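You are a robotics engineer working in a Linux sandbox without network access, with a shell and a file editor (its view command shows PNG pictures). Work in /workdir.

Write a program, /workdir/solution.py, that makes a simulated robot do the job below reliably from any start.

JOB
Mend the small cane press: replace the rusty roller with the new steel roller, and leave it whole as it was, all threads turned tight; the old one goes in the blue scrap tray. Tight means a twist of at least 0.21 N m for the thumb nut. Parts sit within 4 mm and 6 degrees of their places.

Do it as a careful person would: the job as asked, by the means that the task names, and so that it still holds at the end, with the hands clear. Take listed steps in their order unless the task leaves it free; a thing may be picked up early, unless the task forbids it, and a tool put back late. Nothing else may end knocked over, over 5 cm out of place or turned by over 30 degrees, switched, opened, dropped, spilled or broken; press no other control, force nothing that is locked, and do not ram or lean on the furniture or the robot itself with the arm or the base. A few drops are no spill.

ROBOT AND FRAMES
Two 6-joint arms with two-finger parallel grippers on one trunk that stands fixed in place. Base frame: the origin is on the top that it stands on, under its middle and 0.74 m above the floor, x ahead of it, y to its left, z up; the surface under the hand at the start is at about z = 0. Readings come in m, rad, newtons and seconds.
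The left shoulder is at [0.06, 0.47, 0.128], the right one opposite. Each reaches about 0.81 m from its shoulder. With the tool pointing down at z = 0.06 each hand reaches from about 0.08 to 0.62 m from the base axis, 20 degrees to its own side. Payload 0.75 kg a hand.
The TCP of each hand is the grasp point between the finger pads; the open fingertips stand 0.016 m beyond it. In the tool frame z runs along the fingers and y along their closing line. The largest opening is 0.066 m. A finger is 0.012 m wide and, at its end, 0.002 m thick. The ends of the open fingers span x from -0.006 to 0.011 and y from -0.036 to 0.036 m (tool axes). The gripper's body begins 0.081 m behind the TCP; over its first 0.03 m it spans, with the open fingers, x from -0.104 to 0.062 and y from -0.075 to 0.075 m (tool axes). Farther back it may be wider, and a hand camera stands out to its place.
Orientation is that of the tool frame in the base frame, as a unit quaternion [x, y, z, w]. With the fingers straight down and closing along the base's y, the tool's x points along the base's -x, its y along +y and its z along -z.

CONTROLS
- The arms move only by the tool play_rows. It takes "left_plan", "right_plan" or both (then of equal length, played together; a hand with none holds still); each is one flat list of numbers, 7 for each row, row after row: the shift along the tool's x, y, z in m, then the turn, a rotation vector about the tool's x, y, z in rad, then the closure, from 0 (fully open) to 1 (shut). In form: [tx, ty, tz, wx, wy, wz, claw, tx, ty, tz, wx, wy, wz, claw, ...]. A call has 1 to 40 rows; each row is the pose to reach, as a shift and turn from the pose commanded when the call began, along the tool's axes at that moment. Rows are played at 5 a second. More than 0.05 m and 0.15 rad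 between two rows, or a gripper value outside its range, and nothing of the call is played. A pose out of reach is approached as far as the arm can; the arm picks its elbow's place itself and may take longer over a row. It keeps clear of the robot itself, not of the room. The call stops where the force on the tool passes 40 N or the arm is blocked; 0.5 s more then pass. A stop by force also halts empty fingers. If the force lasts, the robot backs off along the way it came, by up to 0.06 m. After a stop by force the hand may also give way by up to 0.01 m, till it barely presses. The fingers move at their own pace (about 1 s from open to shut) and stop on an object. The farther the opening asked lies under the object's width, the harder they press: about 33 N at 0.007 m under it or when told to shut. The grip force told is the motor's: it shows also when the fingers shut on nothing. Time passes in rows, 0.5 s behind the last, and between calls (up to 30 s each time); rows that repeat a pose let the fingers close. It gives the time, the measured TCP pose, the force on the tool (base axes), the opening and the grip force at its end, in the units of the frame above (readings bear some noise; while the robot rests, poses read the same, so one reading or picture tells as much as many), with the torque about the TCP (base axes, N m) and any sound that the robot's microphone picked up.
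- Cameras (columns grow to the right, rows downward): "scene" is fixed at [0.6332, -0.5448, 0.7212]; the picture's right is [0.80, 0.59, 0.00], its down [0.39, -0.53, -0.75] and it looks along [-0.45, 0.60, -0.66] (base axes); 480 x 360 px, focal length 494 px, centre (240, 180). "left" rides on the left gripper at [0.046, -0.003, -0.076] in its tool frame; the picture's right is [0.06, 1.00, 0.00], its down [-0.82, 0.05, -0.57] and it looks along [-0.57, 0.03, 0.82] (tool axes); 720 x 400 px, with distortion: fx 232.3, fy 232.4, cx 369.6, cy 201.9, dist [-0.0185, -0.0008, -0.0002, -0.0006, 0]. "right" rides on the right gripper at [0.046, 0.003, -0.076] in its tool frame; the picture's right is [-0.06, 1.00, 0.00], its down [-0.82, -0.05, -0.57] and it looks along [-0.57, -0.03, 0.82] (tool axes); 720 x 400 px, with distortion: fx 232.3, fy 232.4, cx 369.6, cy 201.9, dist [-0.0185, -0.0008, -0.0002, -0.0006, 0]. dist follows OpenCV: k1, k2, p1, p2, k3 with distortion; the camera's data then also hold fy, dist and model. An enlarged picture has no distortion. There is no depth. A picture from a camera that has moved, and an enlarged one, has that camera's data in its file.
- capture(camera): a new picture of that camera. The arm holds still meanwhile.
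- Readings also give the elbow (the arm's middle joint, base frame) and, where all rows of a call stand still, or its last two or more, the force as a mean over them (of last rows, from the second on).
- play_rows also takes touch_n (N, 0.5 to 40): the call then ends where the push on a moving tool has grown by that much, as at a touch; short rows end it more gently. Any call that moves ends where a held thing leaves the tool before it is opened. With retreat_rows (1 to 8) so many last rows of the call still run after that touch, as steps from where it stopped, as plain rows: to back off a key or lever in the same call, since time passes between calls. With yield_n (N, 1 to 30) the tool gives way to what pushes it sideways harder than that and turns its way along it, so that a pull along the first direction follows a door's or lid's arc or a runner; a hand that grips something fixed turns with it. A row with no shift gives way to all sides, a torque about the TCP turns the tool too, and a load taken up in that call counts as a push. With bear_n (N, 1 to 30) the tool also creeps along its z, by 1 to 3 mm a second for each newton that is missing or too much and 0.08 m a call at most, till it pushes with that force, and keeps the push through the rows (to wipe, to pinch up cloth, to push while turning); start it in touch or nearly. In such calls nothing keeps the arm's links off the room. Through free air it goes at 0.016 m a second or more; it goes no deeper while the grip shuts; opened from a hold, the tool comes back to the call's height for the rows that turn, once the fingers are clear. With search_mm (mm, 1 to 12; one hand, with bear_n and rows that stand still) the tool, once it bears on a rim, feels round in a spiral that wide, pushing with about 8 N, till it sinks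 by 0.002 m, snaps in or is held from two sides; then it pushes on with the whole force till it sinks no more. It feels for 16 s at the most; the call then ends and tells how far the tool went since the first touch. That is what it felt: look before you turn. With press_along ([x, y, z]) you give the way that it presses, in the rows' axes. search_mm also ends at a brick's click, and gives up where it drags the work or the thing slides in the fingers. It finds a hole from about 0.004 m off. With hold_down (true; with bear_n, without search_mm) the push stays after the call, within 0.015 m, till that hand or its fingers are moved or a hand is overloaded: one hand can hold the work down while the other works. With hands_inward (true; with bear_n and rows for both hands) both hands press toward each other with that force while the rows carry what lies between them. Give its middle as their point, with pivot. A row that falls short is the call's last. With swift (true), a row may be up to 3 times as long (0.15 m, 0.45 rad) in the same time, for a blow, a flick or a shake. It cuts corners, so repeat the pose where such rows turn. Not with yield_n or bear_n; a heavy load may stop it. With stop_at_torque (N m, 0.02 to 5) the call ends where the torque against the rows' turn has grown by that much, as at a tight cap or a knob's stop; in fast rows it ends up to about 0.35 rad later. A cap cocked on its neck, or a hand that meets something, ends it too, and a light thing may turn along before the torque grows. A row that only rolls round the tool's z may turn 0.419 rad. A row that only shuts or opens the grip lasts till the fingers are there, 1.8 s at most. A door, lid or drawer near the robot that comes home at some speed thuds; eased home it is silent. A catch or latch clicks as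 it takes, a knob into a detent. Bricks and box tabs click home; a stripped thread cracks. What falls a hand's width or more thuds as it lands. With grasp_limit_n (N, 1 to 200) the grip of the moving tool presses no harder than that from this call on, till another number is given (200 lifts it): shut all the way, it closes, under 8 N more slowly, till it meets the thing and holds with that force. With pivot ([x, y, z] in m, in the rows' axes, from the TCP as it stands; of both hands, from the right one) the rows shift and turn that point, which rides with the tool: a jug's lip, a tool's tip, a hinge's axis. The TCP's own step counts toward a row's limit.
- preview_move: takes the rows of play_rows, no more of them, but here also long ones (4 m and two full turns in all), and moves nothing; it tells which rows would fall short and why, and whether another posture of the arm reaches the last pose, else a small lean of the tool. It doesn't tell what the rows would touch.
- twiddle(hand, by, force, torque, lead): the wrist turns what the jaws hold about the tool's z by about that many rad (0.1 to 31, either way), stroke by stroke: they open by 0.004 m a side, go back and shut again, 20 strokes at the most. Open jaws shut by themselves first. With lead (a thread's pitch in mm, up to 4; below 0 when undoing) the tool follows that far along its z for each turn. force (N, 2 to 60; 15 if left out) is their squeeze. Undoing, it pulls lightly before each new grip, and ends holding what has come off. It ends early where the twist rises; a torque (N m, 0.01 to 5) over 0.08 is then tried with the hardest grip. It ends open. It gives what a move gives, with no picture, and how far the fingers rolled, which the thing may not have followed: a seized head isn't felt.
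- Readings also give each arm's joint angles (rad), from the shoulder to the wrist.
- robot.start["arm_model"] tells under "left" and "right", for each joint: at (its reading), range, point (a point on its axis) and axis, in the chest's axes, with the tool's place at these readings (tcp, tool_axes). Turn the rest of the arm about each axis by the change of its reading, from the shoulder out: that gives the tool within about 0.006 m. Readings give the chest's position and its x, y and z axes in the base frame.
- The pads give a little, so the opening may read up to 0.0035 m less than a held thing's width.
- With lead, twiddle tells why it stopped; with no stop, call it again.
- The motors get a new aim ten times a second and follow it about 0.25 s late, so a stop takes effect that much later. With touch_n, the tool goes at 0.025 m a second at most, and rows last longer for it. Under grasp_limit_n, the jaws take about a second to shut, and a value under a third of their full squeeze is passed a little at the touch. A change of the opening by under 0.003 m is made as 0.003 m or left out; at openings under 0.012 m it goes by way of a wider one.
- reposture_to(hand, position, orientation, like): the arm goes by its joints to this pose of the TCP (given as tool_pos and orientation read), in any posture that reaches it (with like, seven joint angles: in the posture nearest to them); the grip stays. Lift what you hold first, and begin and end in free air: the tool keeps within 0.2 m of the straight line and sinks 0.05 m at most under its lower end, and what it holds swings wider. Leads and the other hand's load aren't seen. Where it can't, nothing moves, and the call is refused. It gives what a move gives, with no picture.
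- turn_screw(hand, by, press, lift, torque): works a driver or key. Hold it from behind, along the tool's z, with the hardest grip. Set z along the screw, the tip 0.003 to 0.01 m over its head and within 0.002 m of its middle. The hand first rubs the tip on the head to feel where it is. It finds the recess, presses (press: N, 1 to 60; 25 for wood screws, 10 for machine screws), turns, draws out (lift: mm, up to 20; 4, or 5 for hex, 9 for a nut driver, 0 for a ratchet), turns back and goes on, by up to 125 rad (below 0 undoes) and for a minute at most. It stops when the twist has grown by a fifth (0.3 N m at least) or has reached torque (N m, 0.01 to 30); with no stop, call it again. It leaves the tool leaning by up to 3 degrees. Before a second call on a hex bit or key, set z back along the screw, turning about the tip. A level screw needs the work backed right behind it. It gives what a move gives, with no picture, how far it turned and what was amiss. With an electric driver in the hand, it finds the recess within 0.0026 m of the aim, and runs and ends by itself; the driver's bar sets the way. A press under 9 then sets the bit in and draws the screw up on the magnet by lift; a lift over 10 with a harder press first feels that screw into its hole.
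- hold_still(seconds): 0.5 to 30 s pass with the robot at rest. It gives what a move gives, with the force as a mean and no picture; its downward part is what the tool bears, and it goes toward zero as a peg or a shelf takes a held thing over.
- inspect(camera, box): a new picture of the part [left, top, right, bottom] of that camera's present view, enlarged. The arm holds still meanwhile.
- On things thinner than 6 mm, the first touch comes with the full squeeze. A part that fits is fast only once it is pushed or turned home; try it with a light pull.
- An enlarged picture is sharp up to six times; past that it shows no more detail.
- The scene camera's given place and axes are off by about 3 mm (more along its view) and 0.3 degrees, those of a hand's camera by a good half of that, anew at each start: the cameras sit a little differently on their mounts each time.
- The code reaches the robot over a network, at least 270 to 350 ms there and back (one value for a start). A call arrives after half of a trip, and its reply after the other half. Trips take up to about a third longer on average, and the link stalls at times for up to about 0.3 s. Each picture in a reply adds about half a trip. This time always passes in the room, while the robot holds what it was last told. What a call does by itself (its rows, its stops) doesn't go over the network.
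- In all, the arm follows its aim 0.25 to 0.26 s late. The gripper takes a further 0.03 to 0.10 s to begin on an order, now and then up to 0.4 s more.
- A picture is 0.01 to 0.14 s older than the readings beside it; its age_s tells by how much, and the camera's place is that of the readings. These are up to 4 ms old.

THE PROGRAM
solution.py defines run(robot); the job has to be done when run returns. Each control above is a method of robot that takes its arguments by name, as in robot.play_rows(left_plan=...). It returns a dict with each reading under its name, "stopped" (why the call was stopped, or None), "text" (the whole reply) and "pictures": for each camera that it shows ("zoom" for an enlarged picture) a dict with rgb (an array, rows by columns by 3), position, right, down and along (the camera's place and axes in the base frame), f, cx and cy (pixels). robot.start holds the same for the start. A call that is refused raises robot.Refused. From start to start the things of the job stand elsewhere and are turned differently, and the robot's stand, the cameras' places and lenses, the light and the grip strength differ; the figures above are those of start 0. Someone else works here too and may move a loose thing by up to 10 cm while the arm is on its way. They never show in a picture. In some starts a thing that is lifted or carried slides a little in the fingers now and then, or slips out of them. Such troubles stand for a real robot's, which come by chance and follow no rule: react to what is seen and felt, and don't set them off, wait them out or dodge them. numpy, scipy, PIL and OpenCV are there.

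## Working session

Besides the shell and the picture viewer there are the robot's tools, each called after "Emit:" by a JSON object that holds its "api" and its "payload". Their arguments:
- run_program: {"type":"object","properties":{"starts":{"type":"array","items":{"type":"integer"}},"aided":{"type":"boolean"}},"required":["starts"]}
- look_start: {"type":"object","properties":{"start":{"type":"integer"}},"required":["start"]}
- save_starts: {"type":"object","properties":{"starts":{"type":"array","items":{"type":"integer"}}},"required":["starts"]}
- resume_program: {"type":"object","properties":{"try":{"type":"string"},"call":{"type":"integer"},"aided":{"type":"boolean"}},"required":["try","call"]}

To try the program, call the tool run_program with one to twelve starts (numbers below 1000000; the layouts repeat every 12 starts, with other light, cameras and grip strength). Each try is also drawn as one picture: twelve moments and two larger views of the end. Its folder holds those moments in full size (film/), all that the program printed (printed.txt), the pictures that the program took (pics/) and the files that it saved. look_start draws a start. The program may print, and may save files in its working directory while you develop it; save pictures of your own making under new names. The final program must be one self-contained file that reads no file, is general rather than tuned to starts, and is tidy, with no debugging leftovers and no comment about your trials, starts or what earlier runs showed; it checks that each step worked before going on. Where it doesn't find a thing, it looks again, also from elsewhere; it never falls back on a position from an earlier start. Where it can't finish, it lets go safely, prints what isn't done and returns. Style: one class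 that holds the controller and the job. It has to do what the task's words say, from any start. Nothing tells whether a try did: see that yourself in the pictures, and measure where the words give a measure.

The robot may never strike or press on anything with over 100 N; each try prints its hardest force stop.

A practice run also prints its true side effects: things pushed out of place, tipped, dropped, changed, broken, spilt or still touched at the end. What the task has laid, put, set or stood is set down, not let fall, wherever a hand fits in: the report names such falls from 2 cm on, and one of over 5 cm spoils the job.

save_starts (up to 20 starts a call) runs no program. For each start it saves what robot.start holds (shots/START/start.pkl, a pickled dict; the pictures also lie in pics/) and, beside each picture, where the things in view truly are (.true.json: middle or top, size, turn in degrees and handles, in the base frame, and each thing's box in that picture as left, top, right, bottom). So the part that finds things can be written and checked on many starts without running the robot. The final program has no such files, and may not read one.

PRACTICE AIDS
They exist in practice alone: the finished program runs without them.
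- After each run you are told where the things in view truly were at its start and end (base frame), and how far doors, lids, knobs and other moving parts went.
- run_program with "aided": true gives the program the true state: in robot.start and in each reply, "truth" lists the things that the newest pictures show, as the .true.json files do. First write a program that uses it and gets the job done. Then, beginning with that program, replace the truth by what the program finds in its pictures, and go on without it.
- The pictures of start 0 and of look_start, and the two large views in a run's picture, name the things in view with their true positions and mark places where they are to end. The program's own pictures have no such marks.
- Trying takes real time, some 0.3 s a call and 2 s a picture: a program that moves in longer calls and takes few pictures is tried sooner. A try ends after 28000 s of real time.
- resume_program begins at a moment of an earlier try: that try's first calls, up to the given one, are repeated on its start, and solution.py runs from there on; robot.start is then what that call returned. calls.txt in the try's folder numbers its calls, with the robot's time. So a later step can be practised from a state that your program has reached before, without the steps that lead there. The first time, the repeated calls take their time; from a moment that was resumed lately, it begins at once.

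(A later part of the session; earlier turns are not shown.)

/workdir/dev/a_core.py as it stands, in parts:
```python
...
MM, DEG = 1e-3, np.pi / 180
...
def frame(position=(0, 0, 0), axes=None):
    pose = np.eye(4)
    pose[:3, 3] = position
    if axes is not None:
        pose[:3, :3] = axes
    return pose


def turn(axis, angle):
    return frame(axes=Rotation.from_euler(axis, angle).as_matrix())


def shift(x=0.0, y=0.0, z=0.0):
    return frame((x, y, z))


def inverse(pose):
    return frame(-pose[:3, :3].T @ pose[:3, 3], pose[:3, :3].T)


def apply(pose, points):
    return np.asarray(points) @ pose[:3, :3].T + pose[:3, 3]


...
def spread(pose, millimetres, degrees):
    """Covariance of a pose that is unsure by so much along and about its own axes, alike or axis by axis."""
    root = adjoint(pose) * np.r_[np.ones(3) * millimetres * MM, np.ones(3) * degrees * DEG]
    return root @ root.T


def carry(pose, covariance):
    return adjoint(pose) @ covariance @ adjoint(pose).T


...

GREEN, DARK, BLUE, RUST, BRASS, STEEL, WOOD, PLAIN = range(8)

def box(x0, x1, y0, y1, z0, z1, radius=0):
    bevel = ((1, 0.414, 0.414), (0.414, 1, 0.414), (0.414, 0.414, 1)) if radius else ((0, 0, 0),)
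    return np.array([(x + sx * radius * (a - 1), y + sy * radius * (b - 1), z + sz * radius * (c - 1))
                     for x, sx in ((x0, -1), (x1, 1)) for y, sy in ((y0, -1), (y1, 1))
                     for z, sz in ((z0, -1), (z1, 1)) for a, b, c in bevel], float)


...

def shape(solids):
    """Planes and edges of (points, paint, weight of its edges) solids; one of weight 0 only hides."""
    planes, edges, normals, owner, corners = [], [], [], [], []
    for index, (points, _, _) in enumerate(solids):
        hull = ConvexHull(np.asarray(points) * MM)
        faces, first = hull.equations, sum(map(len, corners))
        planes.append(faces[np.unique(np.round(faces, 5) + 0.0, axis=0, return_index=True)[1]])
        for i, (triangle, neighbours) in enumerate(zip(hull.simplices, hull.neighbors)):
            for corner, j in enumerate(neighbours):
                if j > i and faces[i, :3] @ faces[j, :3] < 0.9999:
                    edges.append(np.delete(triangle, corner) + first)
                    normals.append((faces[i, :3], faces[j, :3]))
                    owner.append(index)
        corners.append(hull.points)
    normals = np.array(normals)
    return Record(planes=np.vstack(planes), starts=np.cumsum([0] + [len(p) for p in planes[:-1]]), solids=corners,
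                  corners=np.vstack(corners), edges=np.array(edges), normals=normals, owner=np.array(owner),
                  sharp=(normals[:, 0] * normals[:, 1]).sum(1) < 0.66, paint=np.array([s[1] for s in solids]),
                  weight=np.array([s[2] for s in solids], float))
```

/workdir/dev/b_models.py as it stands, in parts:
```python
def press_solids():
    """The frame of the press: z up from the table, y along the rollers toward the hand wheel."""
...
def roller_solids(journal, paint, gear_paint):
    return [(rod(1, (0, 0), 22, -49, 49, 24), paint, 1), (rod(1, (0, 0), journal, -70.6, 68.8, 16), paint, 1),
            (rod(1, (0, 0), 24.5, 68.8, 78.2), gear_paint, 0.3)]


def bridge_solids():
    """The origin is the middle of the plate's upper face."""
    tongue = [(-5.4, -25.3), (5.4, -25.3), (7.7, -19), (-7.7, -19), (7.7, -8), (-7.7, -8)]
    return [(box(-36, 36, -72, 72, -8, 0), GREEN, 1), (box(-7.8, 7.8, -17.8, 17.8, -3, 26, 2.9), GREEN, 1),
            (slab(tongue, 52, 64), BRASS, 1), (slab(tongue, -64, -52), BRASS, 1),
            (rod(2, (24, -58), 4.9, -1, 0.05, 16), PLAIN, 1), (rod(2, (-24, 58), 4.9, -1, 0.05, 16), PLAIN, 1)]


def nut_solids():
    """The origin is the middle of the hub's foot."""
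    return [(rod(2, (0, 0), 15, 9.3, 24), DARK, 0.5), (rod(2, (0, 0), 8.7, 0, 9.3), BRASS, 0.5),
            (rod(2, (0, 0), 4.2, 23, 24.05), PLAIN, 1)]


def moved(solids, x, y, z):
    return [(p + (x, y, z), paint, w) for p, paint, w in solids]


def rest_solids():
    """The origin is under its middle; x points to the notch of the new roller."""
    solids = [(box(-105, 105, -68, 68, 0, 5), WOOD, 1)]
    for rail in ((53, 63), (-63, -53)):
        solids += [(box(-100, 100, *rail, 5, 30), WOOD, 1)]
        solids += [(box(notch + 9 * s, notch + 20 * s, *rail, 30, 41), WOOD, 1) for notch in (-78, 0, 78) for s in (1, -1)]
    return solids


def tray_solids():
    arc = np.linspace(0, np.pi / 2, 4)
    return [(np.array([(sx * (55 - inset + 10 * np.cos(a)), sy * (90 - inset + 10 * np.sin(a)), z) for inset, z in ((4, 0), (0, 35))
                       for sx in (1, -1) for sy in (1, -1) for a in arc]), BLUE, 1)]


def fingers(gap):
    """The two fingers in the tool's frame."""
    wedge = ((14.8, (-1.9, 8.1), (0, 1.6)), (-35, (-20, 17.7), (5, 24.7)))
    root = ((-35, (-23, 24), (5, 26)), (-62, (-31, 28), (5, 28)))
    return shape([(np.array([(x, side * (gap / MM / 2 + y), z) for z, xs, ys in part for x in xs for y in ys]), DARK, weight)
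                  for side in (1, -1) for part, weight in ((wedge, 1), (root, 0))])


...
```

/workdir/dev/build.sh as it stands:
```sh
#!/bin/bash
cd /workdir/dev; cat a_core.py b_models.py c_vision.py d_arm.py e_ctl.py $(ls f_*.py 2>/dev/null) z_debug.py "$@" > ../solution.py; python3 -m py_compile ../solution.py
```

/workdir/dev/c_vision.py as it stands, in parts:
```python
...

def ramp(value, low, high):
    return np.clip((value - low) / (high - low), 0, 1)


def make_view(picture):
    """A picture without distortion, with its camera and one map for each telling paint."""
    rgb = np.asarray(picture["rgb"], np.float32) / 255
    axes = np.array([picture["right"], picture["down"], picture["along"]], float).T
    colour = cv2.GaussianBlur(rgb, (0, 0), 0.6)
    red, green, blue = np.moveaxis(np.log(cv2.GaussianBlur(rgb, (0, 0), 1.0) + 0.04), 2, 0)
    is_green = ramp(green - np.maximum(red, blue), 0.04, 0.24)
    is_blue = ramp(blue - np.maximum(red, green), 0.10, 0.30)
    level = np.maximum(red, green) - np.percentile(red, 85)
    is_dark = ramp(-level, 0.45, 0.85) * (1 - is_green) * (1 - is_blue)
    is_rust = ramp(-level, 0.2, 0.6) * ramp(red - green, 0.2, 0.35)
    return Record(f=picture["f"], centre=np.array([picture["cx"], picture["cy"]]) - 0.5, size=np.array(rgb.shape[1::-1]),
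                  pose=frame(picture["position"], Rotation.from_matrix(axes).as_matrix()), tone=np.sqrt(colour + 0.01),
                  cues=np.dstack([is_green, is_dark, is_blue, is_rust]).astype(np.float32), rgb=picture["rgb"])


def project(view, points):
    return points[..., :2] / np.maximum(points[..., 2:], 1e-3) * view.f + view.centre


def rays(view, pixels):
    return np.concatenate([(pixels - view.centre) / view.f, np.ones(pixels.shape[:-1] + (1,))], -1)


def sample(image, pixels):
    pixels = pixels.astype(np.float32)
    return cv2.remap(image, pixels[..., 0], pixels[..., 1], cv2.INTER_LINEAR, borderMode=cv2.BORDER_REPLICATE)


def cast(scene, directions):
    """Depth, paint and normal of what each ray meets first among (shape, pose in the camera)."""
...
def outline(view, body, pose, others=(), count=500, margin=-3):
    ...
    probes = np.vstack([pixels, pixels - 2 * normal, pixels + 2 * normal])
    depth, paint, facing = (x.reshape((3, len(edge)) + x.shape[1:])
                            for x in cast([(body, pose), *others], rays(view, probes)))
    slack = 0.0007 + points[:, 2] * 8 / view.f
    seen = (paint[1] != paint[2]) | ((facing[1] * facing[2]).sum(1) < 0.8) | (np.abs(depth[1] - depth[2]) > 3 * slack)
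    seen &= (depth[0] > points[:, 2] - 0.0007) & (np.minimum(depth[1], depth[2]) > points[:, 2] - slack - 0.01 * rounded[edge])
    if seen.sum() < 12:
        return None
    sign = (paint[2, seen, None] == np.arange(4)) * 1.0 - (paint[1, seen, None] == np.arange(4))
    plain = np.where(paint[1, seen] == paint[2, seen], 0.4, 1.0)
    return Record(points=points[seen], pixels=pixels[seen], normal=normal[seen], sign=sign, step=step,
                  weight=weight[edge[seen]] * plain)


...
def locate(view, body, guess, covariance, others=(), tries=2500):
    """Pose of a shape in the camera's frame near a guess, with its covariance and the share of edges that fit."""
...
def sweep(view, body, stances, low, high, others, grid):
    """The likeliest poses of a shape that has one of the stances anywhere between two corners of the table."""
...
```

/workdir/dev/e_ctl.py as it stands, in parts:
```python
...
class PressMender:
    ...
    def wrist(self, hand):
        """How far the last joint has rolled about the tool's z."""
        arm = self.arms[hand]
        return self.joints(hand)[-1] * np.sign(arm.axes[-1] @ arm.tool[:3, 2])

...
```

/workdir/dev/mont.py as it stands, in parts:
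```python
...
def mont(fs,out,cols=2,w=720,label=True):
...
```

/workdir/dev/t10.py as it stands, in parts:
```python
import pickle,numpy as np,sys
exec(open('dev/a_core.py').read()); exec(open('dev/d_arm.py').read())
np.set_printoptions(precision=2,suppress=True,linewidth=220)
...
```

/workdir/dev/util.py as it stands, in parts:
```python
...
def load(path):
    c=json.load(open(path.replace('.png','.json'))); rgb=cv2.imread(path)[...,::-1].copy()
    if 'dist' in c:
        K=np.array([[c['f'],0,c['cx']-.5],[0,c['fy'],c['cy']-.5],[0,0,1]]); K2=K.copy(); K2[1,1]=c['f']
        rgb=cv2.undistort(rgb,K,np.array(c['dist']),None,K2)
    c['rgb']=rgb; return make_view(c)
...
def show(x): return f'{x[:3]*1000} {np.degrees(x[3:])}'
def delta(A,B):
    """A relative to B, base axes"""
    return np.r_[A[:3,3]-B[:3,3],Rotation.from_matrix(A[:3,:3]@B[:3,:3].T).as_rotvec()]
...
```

View /tmp/m.png

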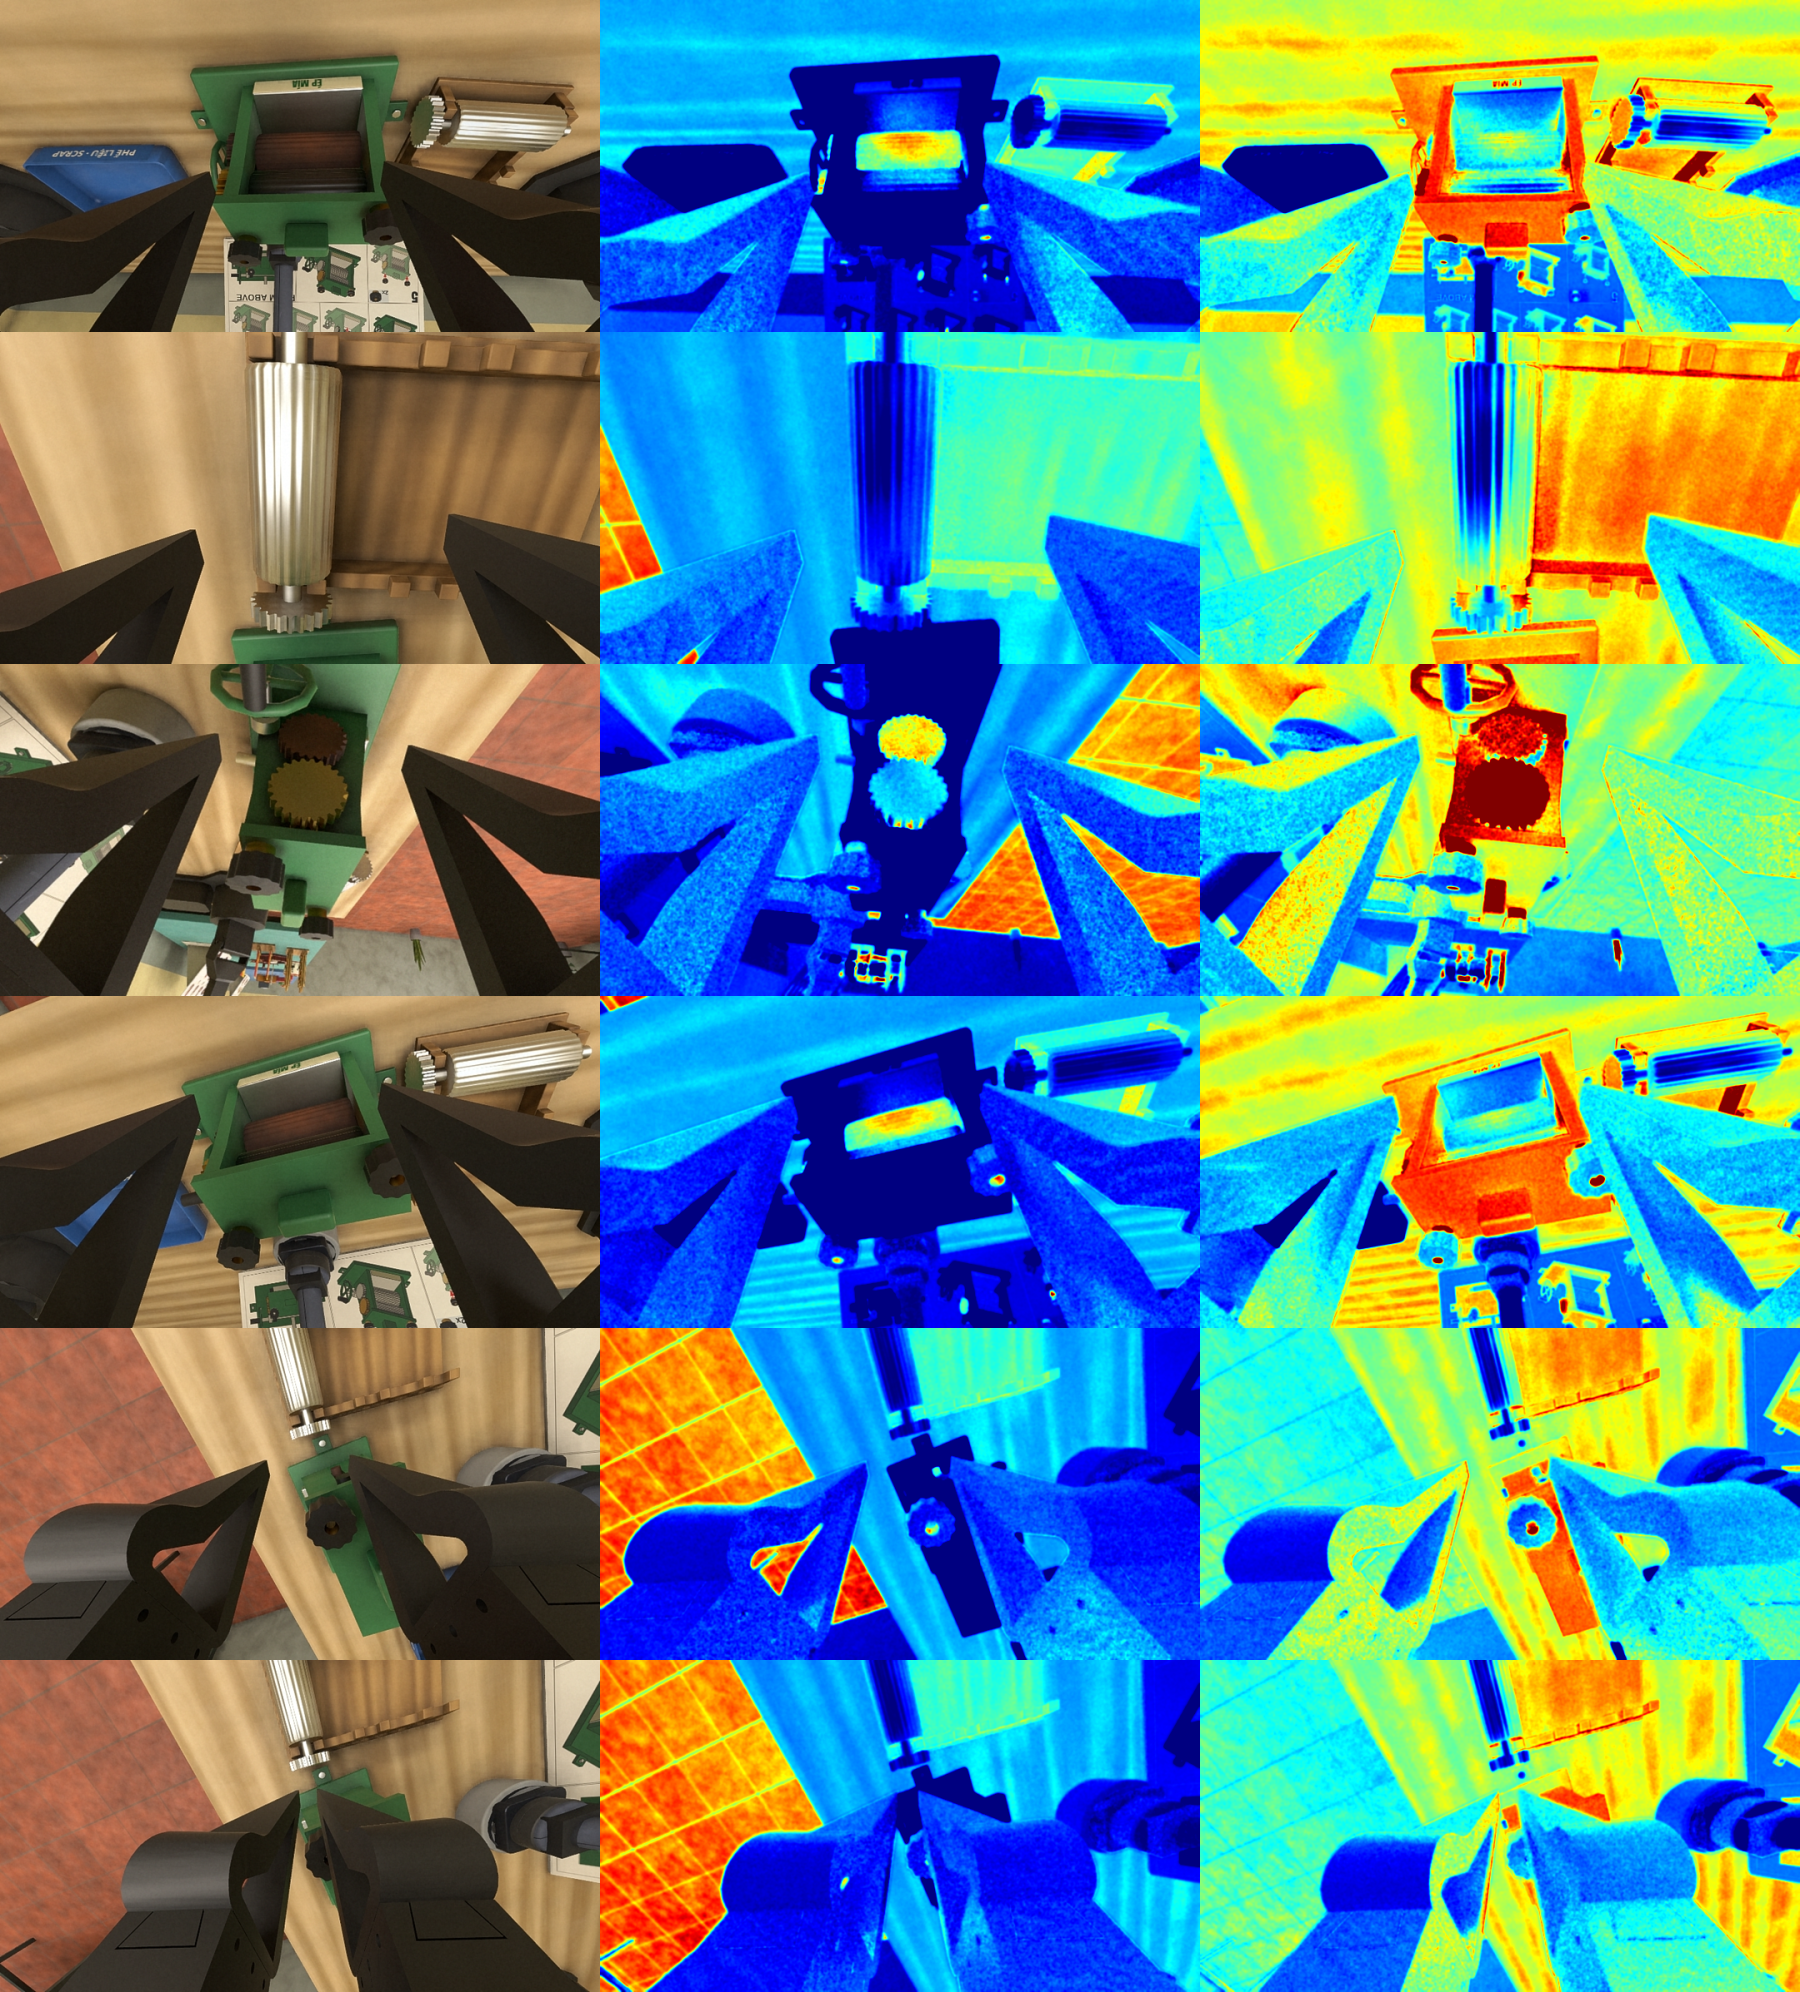

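```bash
cd /workdir/dev; mkdir -p old; cp a_core.py b_models.py c_vision.py d_arm.py e_ctl.py z_debug.py old/
python3 - <<'E'
s=open('a_core.py').read()
s=s.replace("GREEN, DARK, BLUE, RUST, BRASS, STEEL, WOOD, PLAIN = range(8)","GREEN, DARK, BLUE, RUST, WOOD, STEEL, BRASS, PLAIN = range(8)")
s=s.replace('''def shape(solids):''','''def moved(solids, pose):
    return [(apply(pose, points * MM) / MM, paint, weight) for points, paint, weight in solids]


def shape(solids):''')
s=s.replace('''def inverse(pose):''','''def at(x, y, z):
    """A shift given in mm."""
    return frame(np.array([x, y, z]) * MM)


def inverse(pose):''')
s+='''

def clearance(body, pose, points):
    """A low estimate of how far the nearest of some points lies outside a shape."""
    heights = apply(inverse(pose), points) @ body.planes[:, :3].T + body.planes[:, 3]
    return np.maximum.reduceat(heights, body.starts, 1).min()
'''
open('a_core.py','w').write(s)

s=open('b_models.py').read()
a=s.index("def moved("); b=s.index("def rest_solids")
s=s[:a]+s[b:]
a=s.index("def fingers(gap)")
s=s[:a]+'''def finger_solids(gap):
    """The two fingers in the tool's frame."""
    wedge = ((14.8, (-1.9, 8.1), (0, 1.6)), (-35, (-20, 17.7), (5, 24.7)))
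    root = ((-35, (-23, 24), (5, 26)), (-62, (-31, 28), (5, 28)))
    return [(np.array([(x, side * (gap / MM / 2 + y), z) for z, xs, ys in part for x in xs for y in ys]), DARK, weight)
            for side in (1, -1) for part, weight in ((wedge, 1), (root, 0))]


def palm_solids():
    """The gripper's body in the tool's frame: rail, camera housing, camera and wrist."""
    return [(box(*size), DARK, 0) for size in ((-33, 33, -75, 75, -111, -70), (-104, -30, -22, 22, -145, -81),
                                               (33, 62, -9, 9, -95, -74), (-35, 35, -35, 35, -220, -111))]


def hand_points(gap):
    """Points all over the hand, for checking that it has room."""
    shares = np.linspace(0, 1, 7)[:, None, None, None]
    return np.vstack([np.unique((shares * points + (1 - shares) * points[:, None]).reshape(-1, 3).round(), axis=0)
                      for points, _, _ in finger_solids(gap) + palm_solids()[:3]]) * MM


def roller(journal, paint, gear_paint, seat):
    return Record(kind="roller", solids=roller_solids(journal, paint, gear_paint), paint=paint, seat=at(0, 0, seat),
                  grip=at(0, 5, 8), width=44 * MM, weight=3.0, entry=(166 - seat) * MM, lies=[at(0, 0, 23.5) @ turn("x", 1.4 * DEG)])


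def nut(x, y):
    return Record(kind="nut", solids=nut_solids(), paint=DARK, seat=at(x, y, 150), grip=at(0, 0, 25), width=30 * MM,
                  weight=0.3, entry=21 * MM, lies=[np.eye(4)])


def catalogue():
    """All things. A seat is a part's pose in the press, the entry is how far above that it first may touch, and
    the lies are the ways in which it rests on the table."""
    return {"press": Record(kind="press", solids=press_solids(), paint=GREEN, lies=[np.eye(4)]),
            "rest": Record(kind="rest", solids=rest_solids(), paint=WOOD, lies=[np.eye(4)]),
            "tray": Record(kind="tray", solids=tray_solids(), paint=BLUE, lies=[np.eye(4)]),
            "rusty roller": roller(6, RUST, RUST, 66), "new roller": roller(6, STEEL, STEEL, 66),
            "top roller": roller(8, DARK, BRASS, 116), "front nut": nut(24, -58), "back nut": nut(-24, 58),
            "bridge": Record(kind="bridge", solids=bridge_solids(), paint=GREEN, seat=at(0, 0, 150), grip=at(0, 0, 20),
                             width=15.6 * MM, weight=1.0, entry=29 * MM, lies=[at(0, 0, 25.3)])}
'''
open('b_models.py','w').write(s)

s=open('c_vision.py').read()
a=s.index("def make_view("); b=s.index("def project(")
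s=s[:a]+'''def camera_pose(picture):
    axes = np.array([picture["right"], picture["down"], picture["along"]], float).T
    return frame(picture["position"], Rotation.from_matrix(axes).as_matrix())


def make_view(picture, table=None):
    """A picture without distortion, with its camera and one map for each telling paint.

    Paints are told by how they differ from the table; its colour is taken from this picture unless it is given."""
    rgb = np.asarray(picture["rgb"], np.float32) / 255
    view = Record(f=picture["f"], centre=np.array([picture["cx"], picture["cy"]]) - 0.5, size=np.array(rgb.shape[1::-1]),
                  pose=camera_pose(picture), tone=np.sqrt(cv2.GaussianBlur(rgb, (0, 0), 0.6) + 0.01), rgb=picture["rgb"])
    red, green, blue = np.moveaxis(np.log(cv2.GaussianBlur(rgb, (0, 0), 1.0) + 0.04), 2, 0)
    colour = np.dstack([np.maximum(red, green), red - green, green - blue])
    if table is None:
        samples, inside = on_table(view, colour, TABLE[:70, 30:-30])
        samples = samples[inside & (samples[..., 1] > 0.03) & (samples[..., 2] > 0.1)]
        table = np.median(samples[samples[:, 0] > np.percentile(samples[:, 0], 95) - 0.5], 0)
    light, redness, yellowness = np.moveaxis(colour - table.astype(np.float32), 2, 0)
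    is_green = ramp(np.minimum(table[1] - 0.2 - colour[..., 1], colour[..., 2]), 0.02, 0.2)
    is_blue = ramp(-colour[..., 2], 0.10, 0.30)
    drab = (1 - is_green) * (1 - is_blue)
    is_rust = ramp(-light, 0.1, 0.45) * ramp(redness, 0.08, 0.17)
    is_dark = ramp(-light, 0.4, 0.75) * drab * (1 - ramp(redness, 0.02, 0.1))
    is_wood = ramp(redness, 0.025, 0.075) * ramp(yellowness, -0.08, 0.02)
    is_steel = ramp(-redness, 0.03, 0.1) * ramp(light, -0.6, -0.3) * drab
    view.cues = np.dstack([is_green, is_dark, is_blue, is_rust, is_wood, is_steel]).astype(np.float32)
    view.bare = ((np.abs(redness) < 0.07) & (np.abs(yellowness) < 0.16) & (light > -0.55)).astype(np.float32)
    view.table = table
    return view


def on_table(view, image, points):
    """What a map of the picture shows at a grid of points, and which of them lie within it."""
    pixels = project(view, apply(inverse(view.pose), points))
    return sample(image, pixels), (pixels > 0).all(2) & (pixels < view.size).all(2)


'''+s[b:]
s=s.replace("np.arange(4)","np.arange(6)")
s=s.replace('''def ramp(''','''CELL = 0.005
TABLE = np.stack(np.meshgrid(np.arange(0, 0.5, CELL), np.arange(-0.55, 0.55, CELL), 0.0, indexing="ij"), -1)[:, :, 0]


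def ramp(''')
s+='''

def painted(view, body, pose, paint, others):
    """How well, from 0 to 1, the visible faces of one paint show it in the picture."""
    pixels = np.clip(project(view, apply(pose, body.corners)), 0, view.size - 1)
    pixels = np.dstack(np.meshgrid(*np.linspace(pixels.min(0), pixels.max(0), 32).T))
    directions = rays(view, pixels.reshape(-1, 2))
    depth, paints, _ = cast([(body, pose)], directions)
    seen = (paints == paint) & (depth < cast(others, directions)[0])
    return float(sample(view.cues[..., paint], pixels).ravel()[seen].mean()) if seen.sum() > 8 else 0.0
'''
open('c_vision.py','w').write(s)
E
cat > t12.py <<'E'
from util import *
def truths(i):
    T={}
    for c in ('scene','left','right'):
        t=json.load(open(f'/workdir/shots/{i}/pics/000_{c}.true.json'))
        for x in (t if isinstance(t,list) else t['things']):
            if 'centre' in x: T[x['name']]=shift(*x['centre'][:2])@turn('z',np.radians(x['yaw']-90))
    return T
if __name__=='__main__':
  C=catalogue()
  press=shape(press_solids()+[s for n in ('rusty roller','top roller','bridge','front nut','back nut') for s in moved(C[n].solids,C[n].seat)])
  rest=shape(rest_solids()+moved(C['new roller'].solids,at(78,0,36))); tray=shape(tray_solids()); ims=[]
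  for i in range(12):
    v=load(f'/workdir/shots/{i}/pics/000_scene.png'); T=truths(i); oth=[]; outs=[]; print(v.table)
    for name,body,n,full,paint in (('press bridge',press,24,360,GREEN),('blue scrap tray',tray,15,180,BLUE),('roller rest',rest,30,360,WOOD)):
        t0=time.time()
        c=sweep(v,body,[turn('z',a*DEG*full/n) for a in range(n)],(0,-.4),(.42,.4),oth,.012 if body is not rest else .01); t1=time.time()
        R=[]
        for p in c:
            cov=carry(inverse(v.pose),spread(p,(8,8,1),(.2,.2,6)))+spread(np.eye(4),3,.3)
            f=locate(v,body,inverse(v.pose)@p,cov,oth,1200)
            if f: R.append(f); f.paint=painted(v,body,f.pose,paint,oth)
        b=max(R,key=lambda f:f.fit*(1+f.paint)); outs.append(b.edges)
        print(i,name,np.array([f.fit for f in R]),np.array([f.paint for f in R]),show(delta(v.pose@b.pose,T[name])) if name in T else '')
        oth=oth+[(body,b.pose)]
    pal=np.array([(0,200,0),(60,60,60),(255,0,0),(0,0,200),(0,140,255),(255,255,255)],np.float32)
    ims.append(np.clip(v.cues@pal+v.bare[...,None]*np.array((60,110,110)),0,255).astype(np.uint8))
  mont(ims,'/tmp/m.png',4,480)
E
python3 t12.py
```

```text
[-0.43  0.24  0.42]
0 press bridge [0.85 0.64 0.83 0.85 0.3  0.3  0.22 0.25] [0.94 0.81 0.93 0.94 0.64 0.51 0.5  0.6 ] [-0.78  0.86 -3.  ] [-0.01 -0.11 -0.05]
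0 blue scrap tray [0.68 0.64 0.67 0.18 0.78 0.52 0.41 0.34] [0.89 0.85 0.86 0.71 0.91 0.67 0.8  0.7 ] [ -5.46   9.77 -11.33] [-0.49 -0.17  0.23]
0 roller rest [0.64 0.6  0.64 0.65 0.42 0.31 0.28 0.42] [0.89 0.64 0.89 0.89 0.48 0.49 0.59 0.48] [ 3.91 -2.45  3.29] [-0.21  0.14  0.17]
[-0.32  0.18  0.34]
1 press bridge [0.76 0.65 0.74 0.71 0.34 0.45 0.27 0.31] [0.85 0.71 0.84 0.84 0.59 0.76 0.58 0.39] [ 0.93 -0.58 -3.28] [ 0.06 -0.11 -0.29]
1 blue scrap tray [0.85 0.84 0.76 0.39 0.54 0.26 0.3  0.74] [0.9  0.9  0.89 0.84 0.86 0.64 0.73 0.89] [ 4.84  2.06 -2.48] [ 0.13 -0.08 -0.3 ]
1 roller rest [0.66 0.48 0.66 0.53 0.48 0.54 0.52 0.61] [0.9  0.89 0.89 0.88 0.67 0.87 0.88 0.87] [4.   5.32 2.78] [-0.11  0.15  0.16]
[-0.46  0.11  0.35]
2 press bridge [0.81 0.63 0.8  0.77 0.52 0.62 0.33 0.62] [0.84 0.71 0.84 0.83 0.7  0.7  0.41 0.71] [ 5.95 -5.02 -1.59] [-0.02 -0.06 -0.31]
2 blue scrap tray [0.86 0.83 0.89 0.87 0.61 0.35 0.41 0.48] [0.93 0.93 0.93 0.94 0.88 0.84 0.58 0.62] [ 7.94 -4.75 -4.43] [ 0.56 -0.07 -0.46]
2 roller rest [0.48 0.52 0.48 0.31 0.48 0.37 0.46 0.41] [0.58 0.58 0.5  0.57 0.61 0.37 0.5  0.52] [11.32  5.26  4.63] [-0.23  0.1   1.15]
[-0.35  0.18  0.36]
3 press bridge [0.7  0.61 0.67 0.57 0.71 0.56 0.33 0.28] [0.81 0.7  0.8  0.7  0.8  0.69 0.71 0.55] [ 7.52 10.86  6.04] [-0.33  0.14 -0.26]
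3 blue scrap tray [0.53 0.48 0.47 0.33 0.45 0.36 0.45 0.31] [0.7  0.7  0.7  0.61 0.64 0.71 0.71 0.61] [ 6.1   9.64 -2.22] [ 0.12 -0.09  0.35]
3 roller rest [0.61 0.6  0.62 0.32 0.41 0.37 0.54 0.4 ] [0.79 0.79 0.54 0.79 0.7  0.79 0.78 0.75] [10.03 12.72  2.24] [-0.11  0.02 -0.51]
[-0.62  0.09  0.26]
4 press bridge [0.82 0.66 0.77 0.59 0.8  0.32 0.3  0.28] [0.87 0.72 0.85 0.71 0.86 0.61 0.62 0.51] [-0.75  2.1  -0.59] [-0.08 -0.06 -0.24]
4 blue scrap tray [0.91 0.84 0.66 0.58 0.47 0.51 0.48 0.45] [0.94 0.94 0.79 0.92 0.9  0.77 0.62 0.71] [ 2.26  6.   -1.87] [ 0.15 -0.06 -0.77]
4 roller rest [0.59 0.59 0.27 0.29 0.34 0.29 0.54 0.5 ] [0.6  0.63 0.34 0.38 0.26 0.33 0.6  0.6 ] [ 3.7  11.91  4.82] [-0.21  0.08 -1.11]
[-0.35  0.22  0.43]
5 press bridge [0.81 0.62 0.81 0.63 0.82 0.29 0.37 0.37] [0.95 0.82 0.93 0.8  0.94 0.76 0.65 0.67] [-5.48 -2.77  9.78] [0.41 0.25 0.82]
5 blue scrap tray [0.77 0.35 0.45 0.53 0.47 0.27 0.25 0.37] [0.9  0.83 0.77 0.83 0.59 0.71 0.75 0.63] [-16.17   9.34  -0.13] [ 0.05 -0.04  0.  ]
5 roller rest [0.57 0.57 0.44 0.48 0.62 0.62 0.61 0.45] [0.91 0.9  0.68 0.66 0.9  0.89 0.88 0.66] [ 2.87 -5.17 14.34] [0.48 0.52 0.41]
[-0.44  0.2   0.34]
6 press bridge [0.79 0.64 0.66 0.33 0.28 0.31 0.39 0.67] [0.89 0.75 0.87 0.5  0.73 0.61 0.63 0.87] [ 4.07  1.81 -2.99] [-0.02  0.01  0.46]
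6 blue scrap tray [0.71 0.61 0.5  0.22 0.41 0.33 0.35 0.38] [0.92 0.85 0.9  0.65 0.69 0.72 0.91 0.72] [11.31 -1.98 -0.17] [-0.02  0.02  3.04]
6 roller rest [0.61 0.56 0.6  0.42 0.61 0.38 0.4  0.32] [0.91 0.71 0.9  0.78 0.9  0.78 0.58 0.74] [ 4.15  3.81 -2.08] [ 0.01 -0.19 -0.54]
[-0.26  0.18  0.36]
7 press bridge [0.84 0.68 0.77 0.38 0.29 0.84 0.32 0.64] [0.85 0.69 0.84 0.62 0.51 0.85 0.59 0.69] [-3.73 -1.24 -3.19] [ 0.09 -0.01 -0.17]
7 blue scrap tray [0.7  0.75 0.37 0.4  0.35 0.36 0.27 0.28] [0.89 0.89 0.82 0.62 0.8  0.67 0.7  0.73] [-2.02  0.4  -3.88] [ -0.16  -0.42 179.6 ]
7 roller rest [0.6  0.42 0.36 0.38 0.59 0.53 0.44 0.52] [0.83 0.82 0.58 0.61 0.82 0.61 0.82 0.6 ] [-2.45  5.42 -0.66] [-0.01 -0.06  0.03]
[-0.39  0.19  0.37]
8 press bridge [0.83 0.66 0.63 0.33 0.39 0.31 0.35 0.38] [0.81 0.66 0.76 0.53 0.56 0.5  0.6  0.56] [  2.39 -14.74  -2.73] [-0.   -0.1   0.47]
8 blue scrap tray [0.87 0.55 0.46 0.37 0.52 0.3  0.26 0.25] [0.76 0.74 0.68 0.6  0.7  0.58 0.63 0.69] [  4.11 -10.01  -3.31] [   0.29    0.24 -179.57]
8 roller rest [0.54 0.51 0.42 0.42 0.48 0.4  0.46 0.31] [0.81 0.77 0.54 0.48 0.8  0.49 0.71 0.5 ] [  6.05 -10.95  -1.17] [ 0.04 -0.01  0.67]
[-0.49  0.22  0.37]
9 press bridge [0.76 0.57 0.59 0.55 0.76 0.68 0.32 0.31] [0.83 0.7  0.71 0.7  0.83 0.82 0.55 0.45] [3.4  4.39 0.11] [-0.1  -0.09 -0.13]
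9 blue scrap tray [0.7  0.48 0.49 0.74 0.72 0.5  0.51 0.75] [0.54 0.53 0.51 0.53 0.53 0.51 0.51 0.53] [10.08 10.81  7.01] [  -0.16   -1.06 -179.81]
9 roller rest [0.68 0.65 0.36 0.59 0.61 0.4  0.42 0.36] [0.79 0.78 0.63 0.76 0.5  0.37 0.72 0.68] [ 4.62  5.73 -1.27] [ 0.04 -0.05 -0.13]
[-0.21  0.15  0.32]
10 press bridge [0.79 0.65 0.78 0.82 0.35 0.57 0.34 0.32] [0.87 0.72 0.85 0.86 0.62 0.7  0.44 0.68] [ 0.06 -2.52  4.87] [-0.25  0.18 -0.19]
10 blue scrap tray [0.91 0.86 0.93 0.91 0.72 0.3  0.42 0.47] [0.91 0.9  0.91 0.9  0.9  0.82 0.64 0.69] [-1.72 -4.37 -1.25] [   0.09    0.11 -179.61]
10 roller rest [0.56 0.59 0.43 0.32 0.4  0.58 0.59 0.33] [0.81 0.81 0.54 0.49 0.36 0.81 0.79 0.54] [ 6.2   8.2  11.94] [-0.37  0.38  0.19]
[-0.48  0.16  0.36]
11 press bridge [0.78 0.66 0.76 0.77 0.65 0.58 0.28 0.29] [0.88 0.73 0.86 0.87 0.73 0.72 0.62 0.49] [-3.54 -2.99 -1.4 ] [-0.    0.01 -0.22]
11 blue scrap tray [0.94 0.93 0.73 0.72 0.25 0.51 0.34 0.64] [0.93 0.93 0.9  0.91 0.72 0.64 0.84 0.9 ] [ 0.6  -0.36 -1.61] [ 0.06 -0.06 -0.39]
11 roller rest [0.64 0.57 0.65 0.44 0.39 0.55 0.38 0.63] [0.82 0.6  0.82 0.76 0.79 0.6  0.8  0.81] [1.81 3.43 4.77] [-0.19  0.15 -0.29]
```

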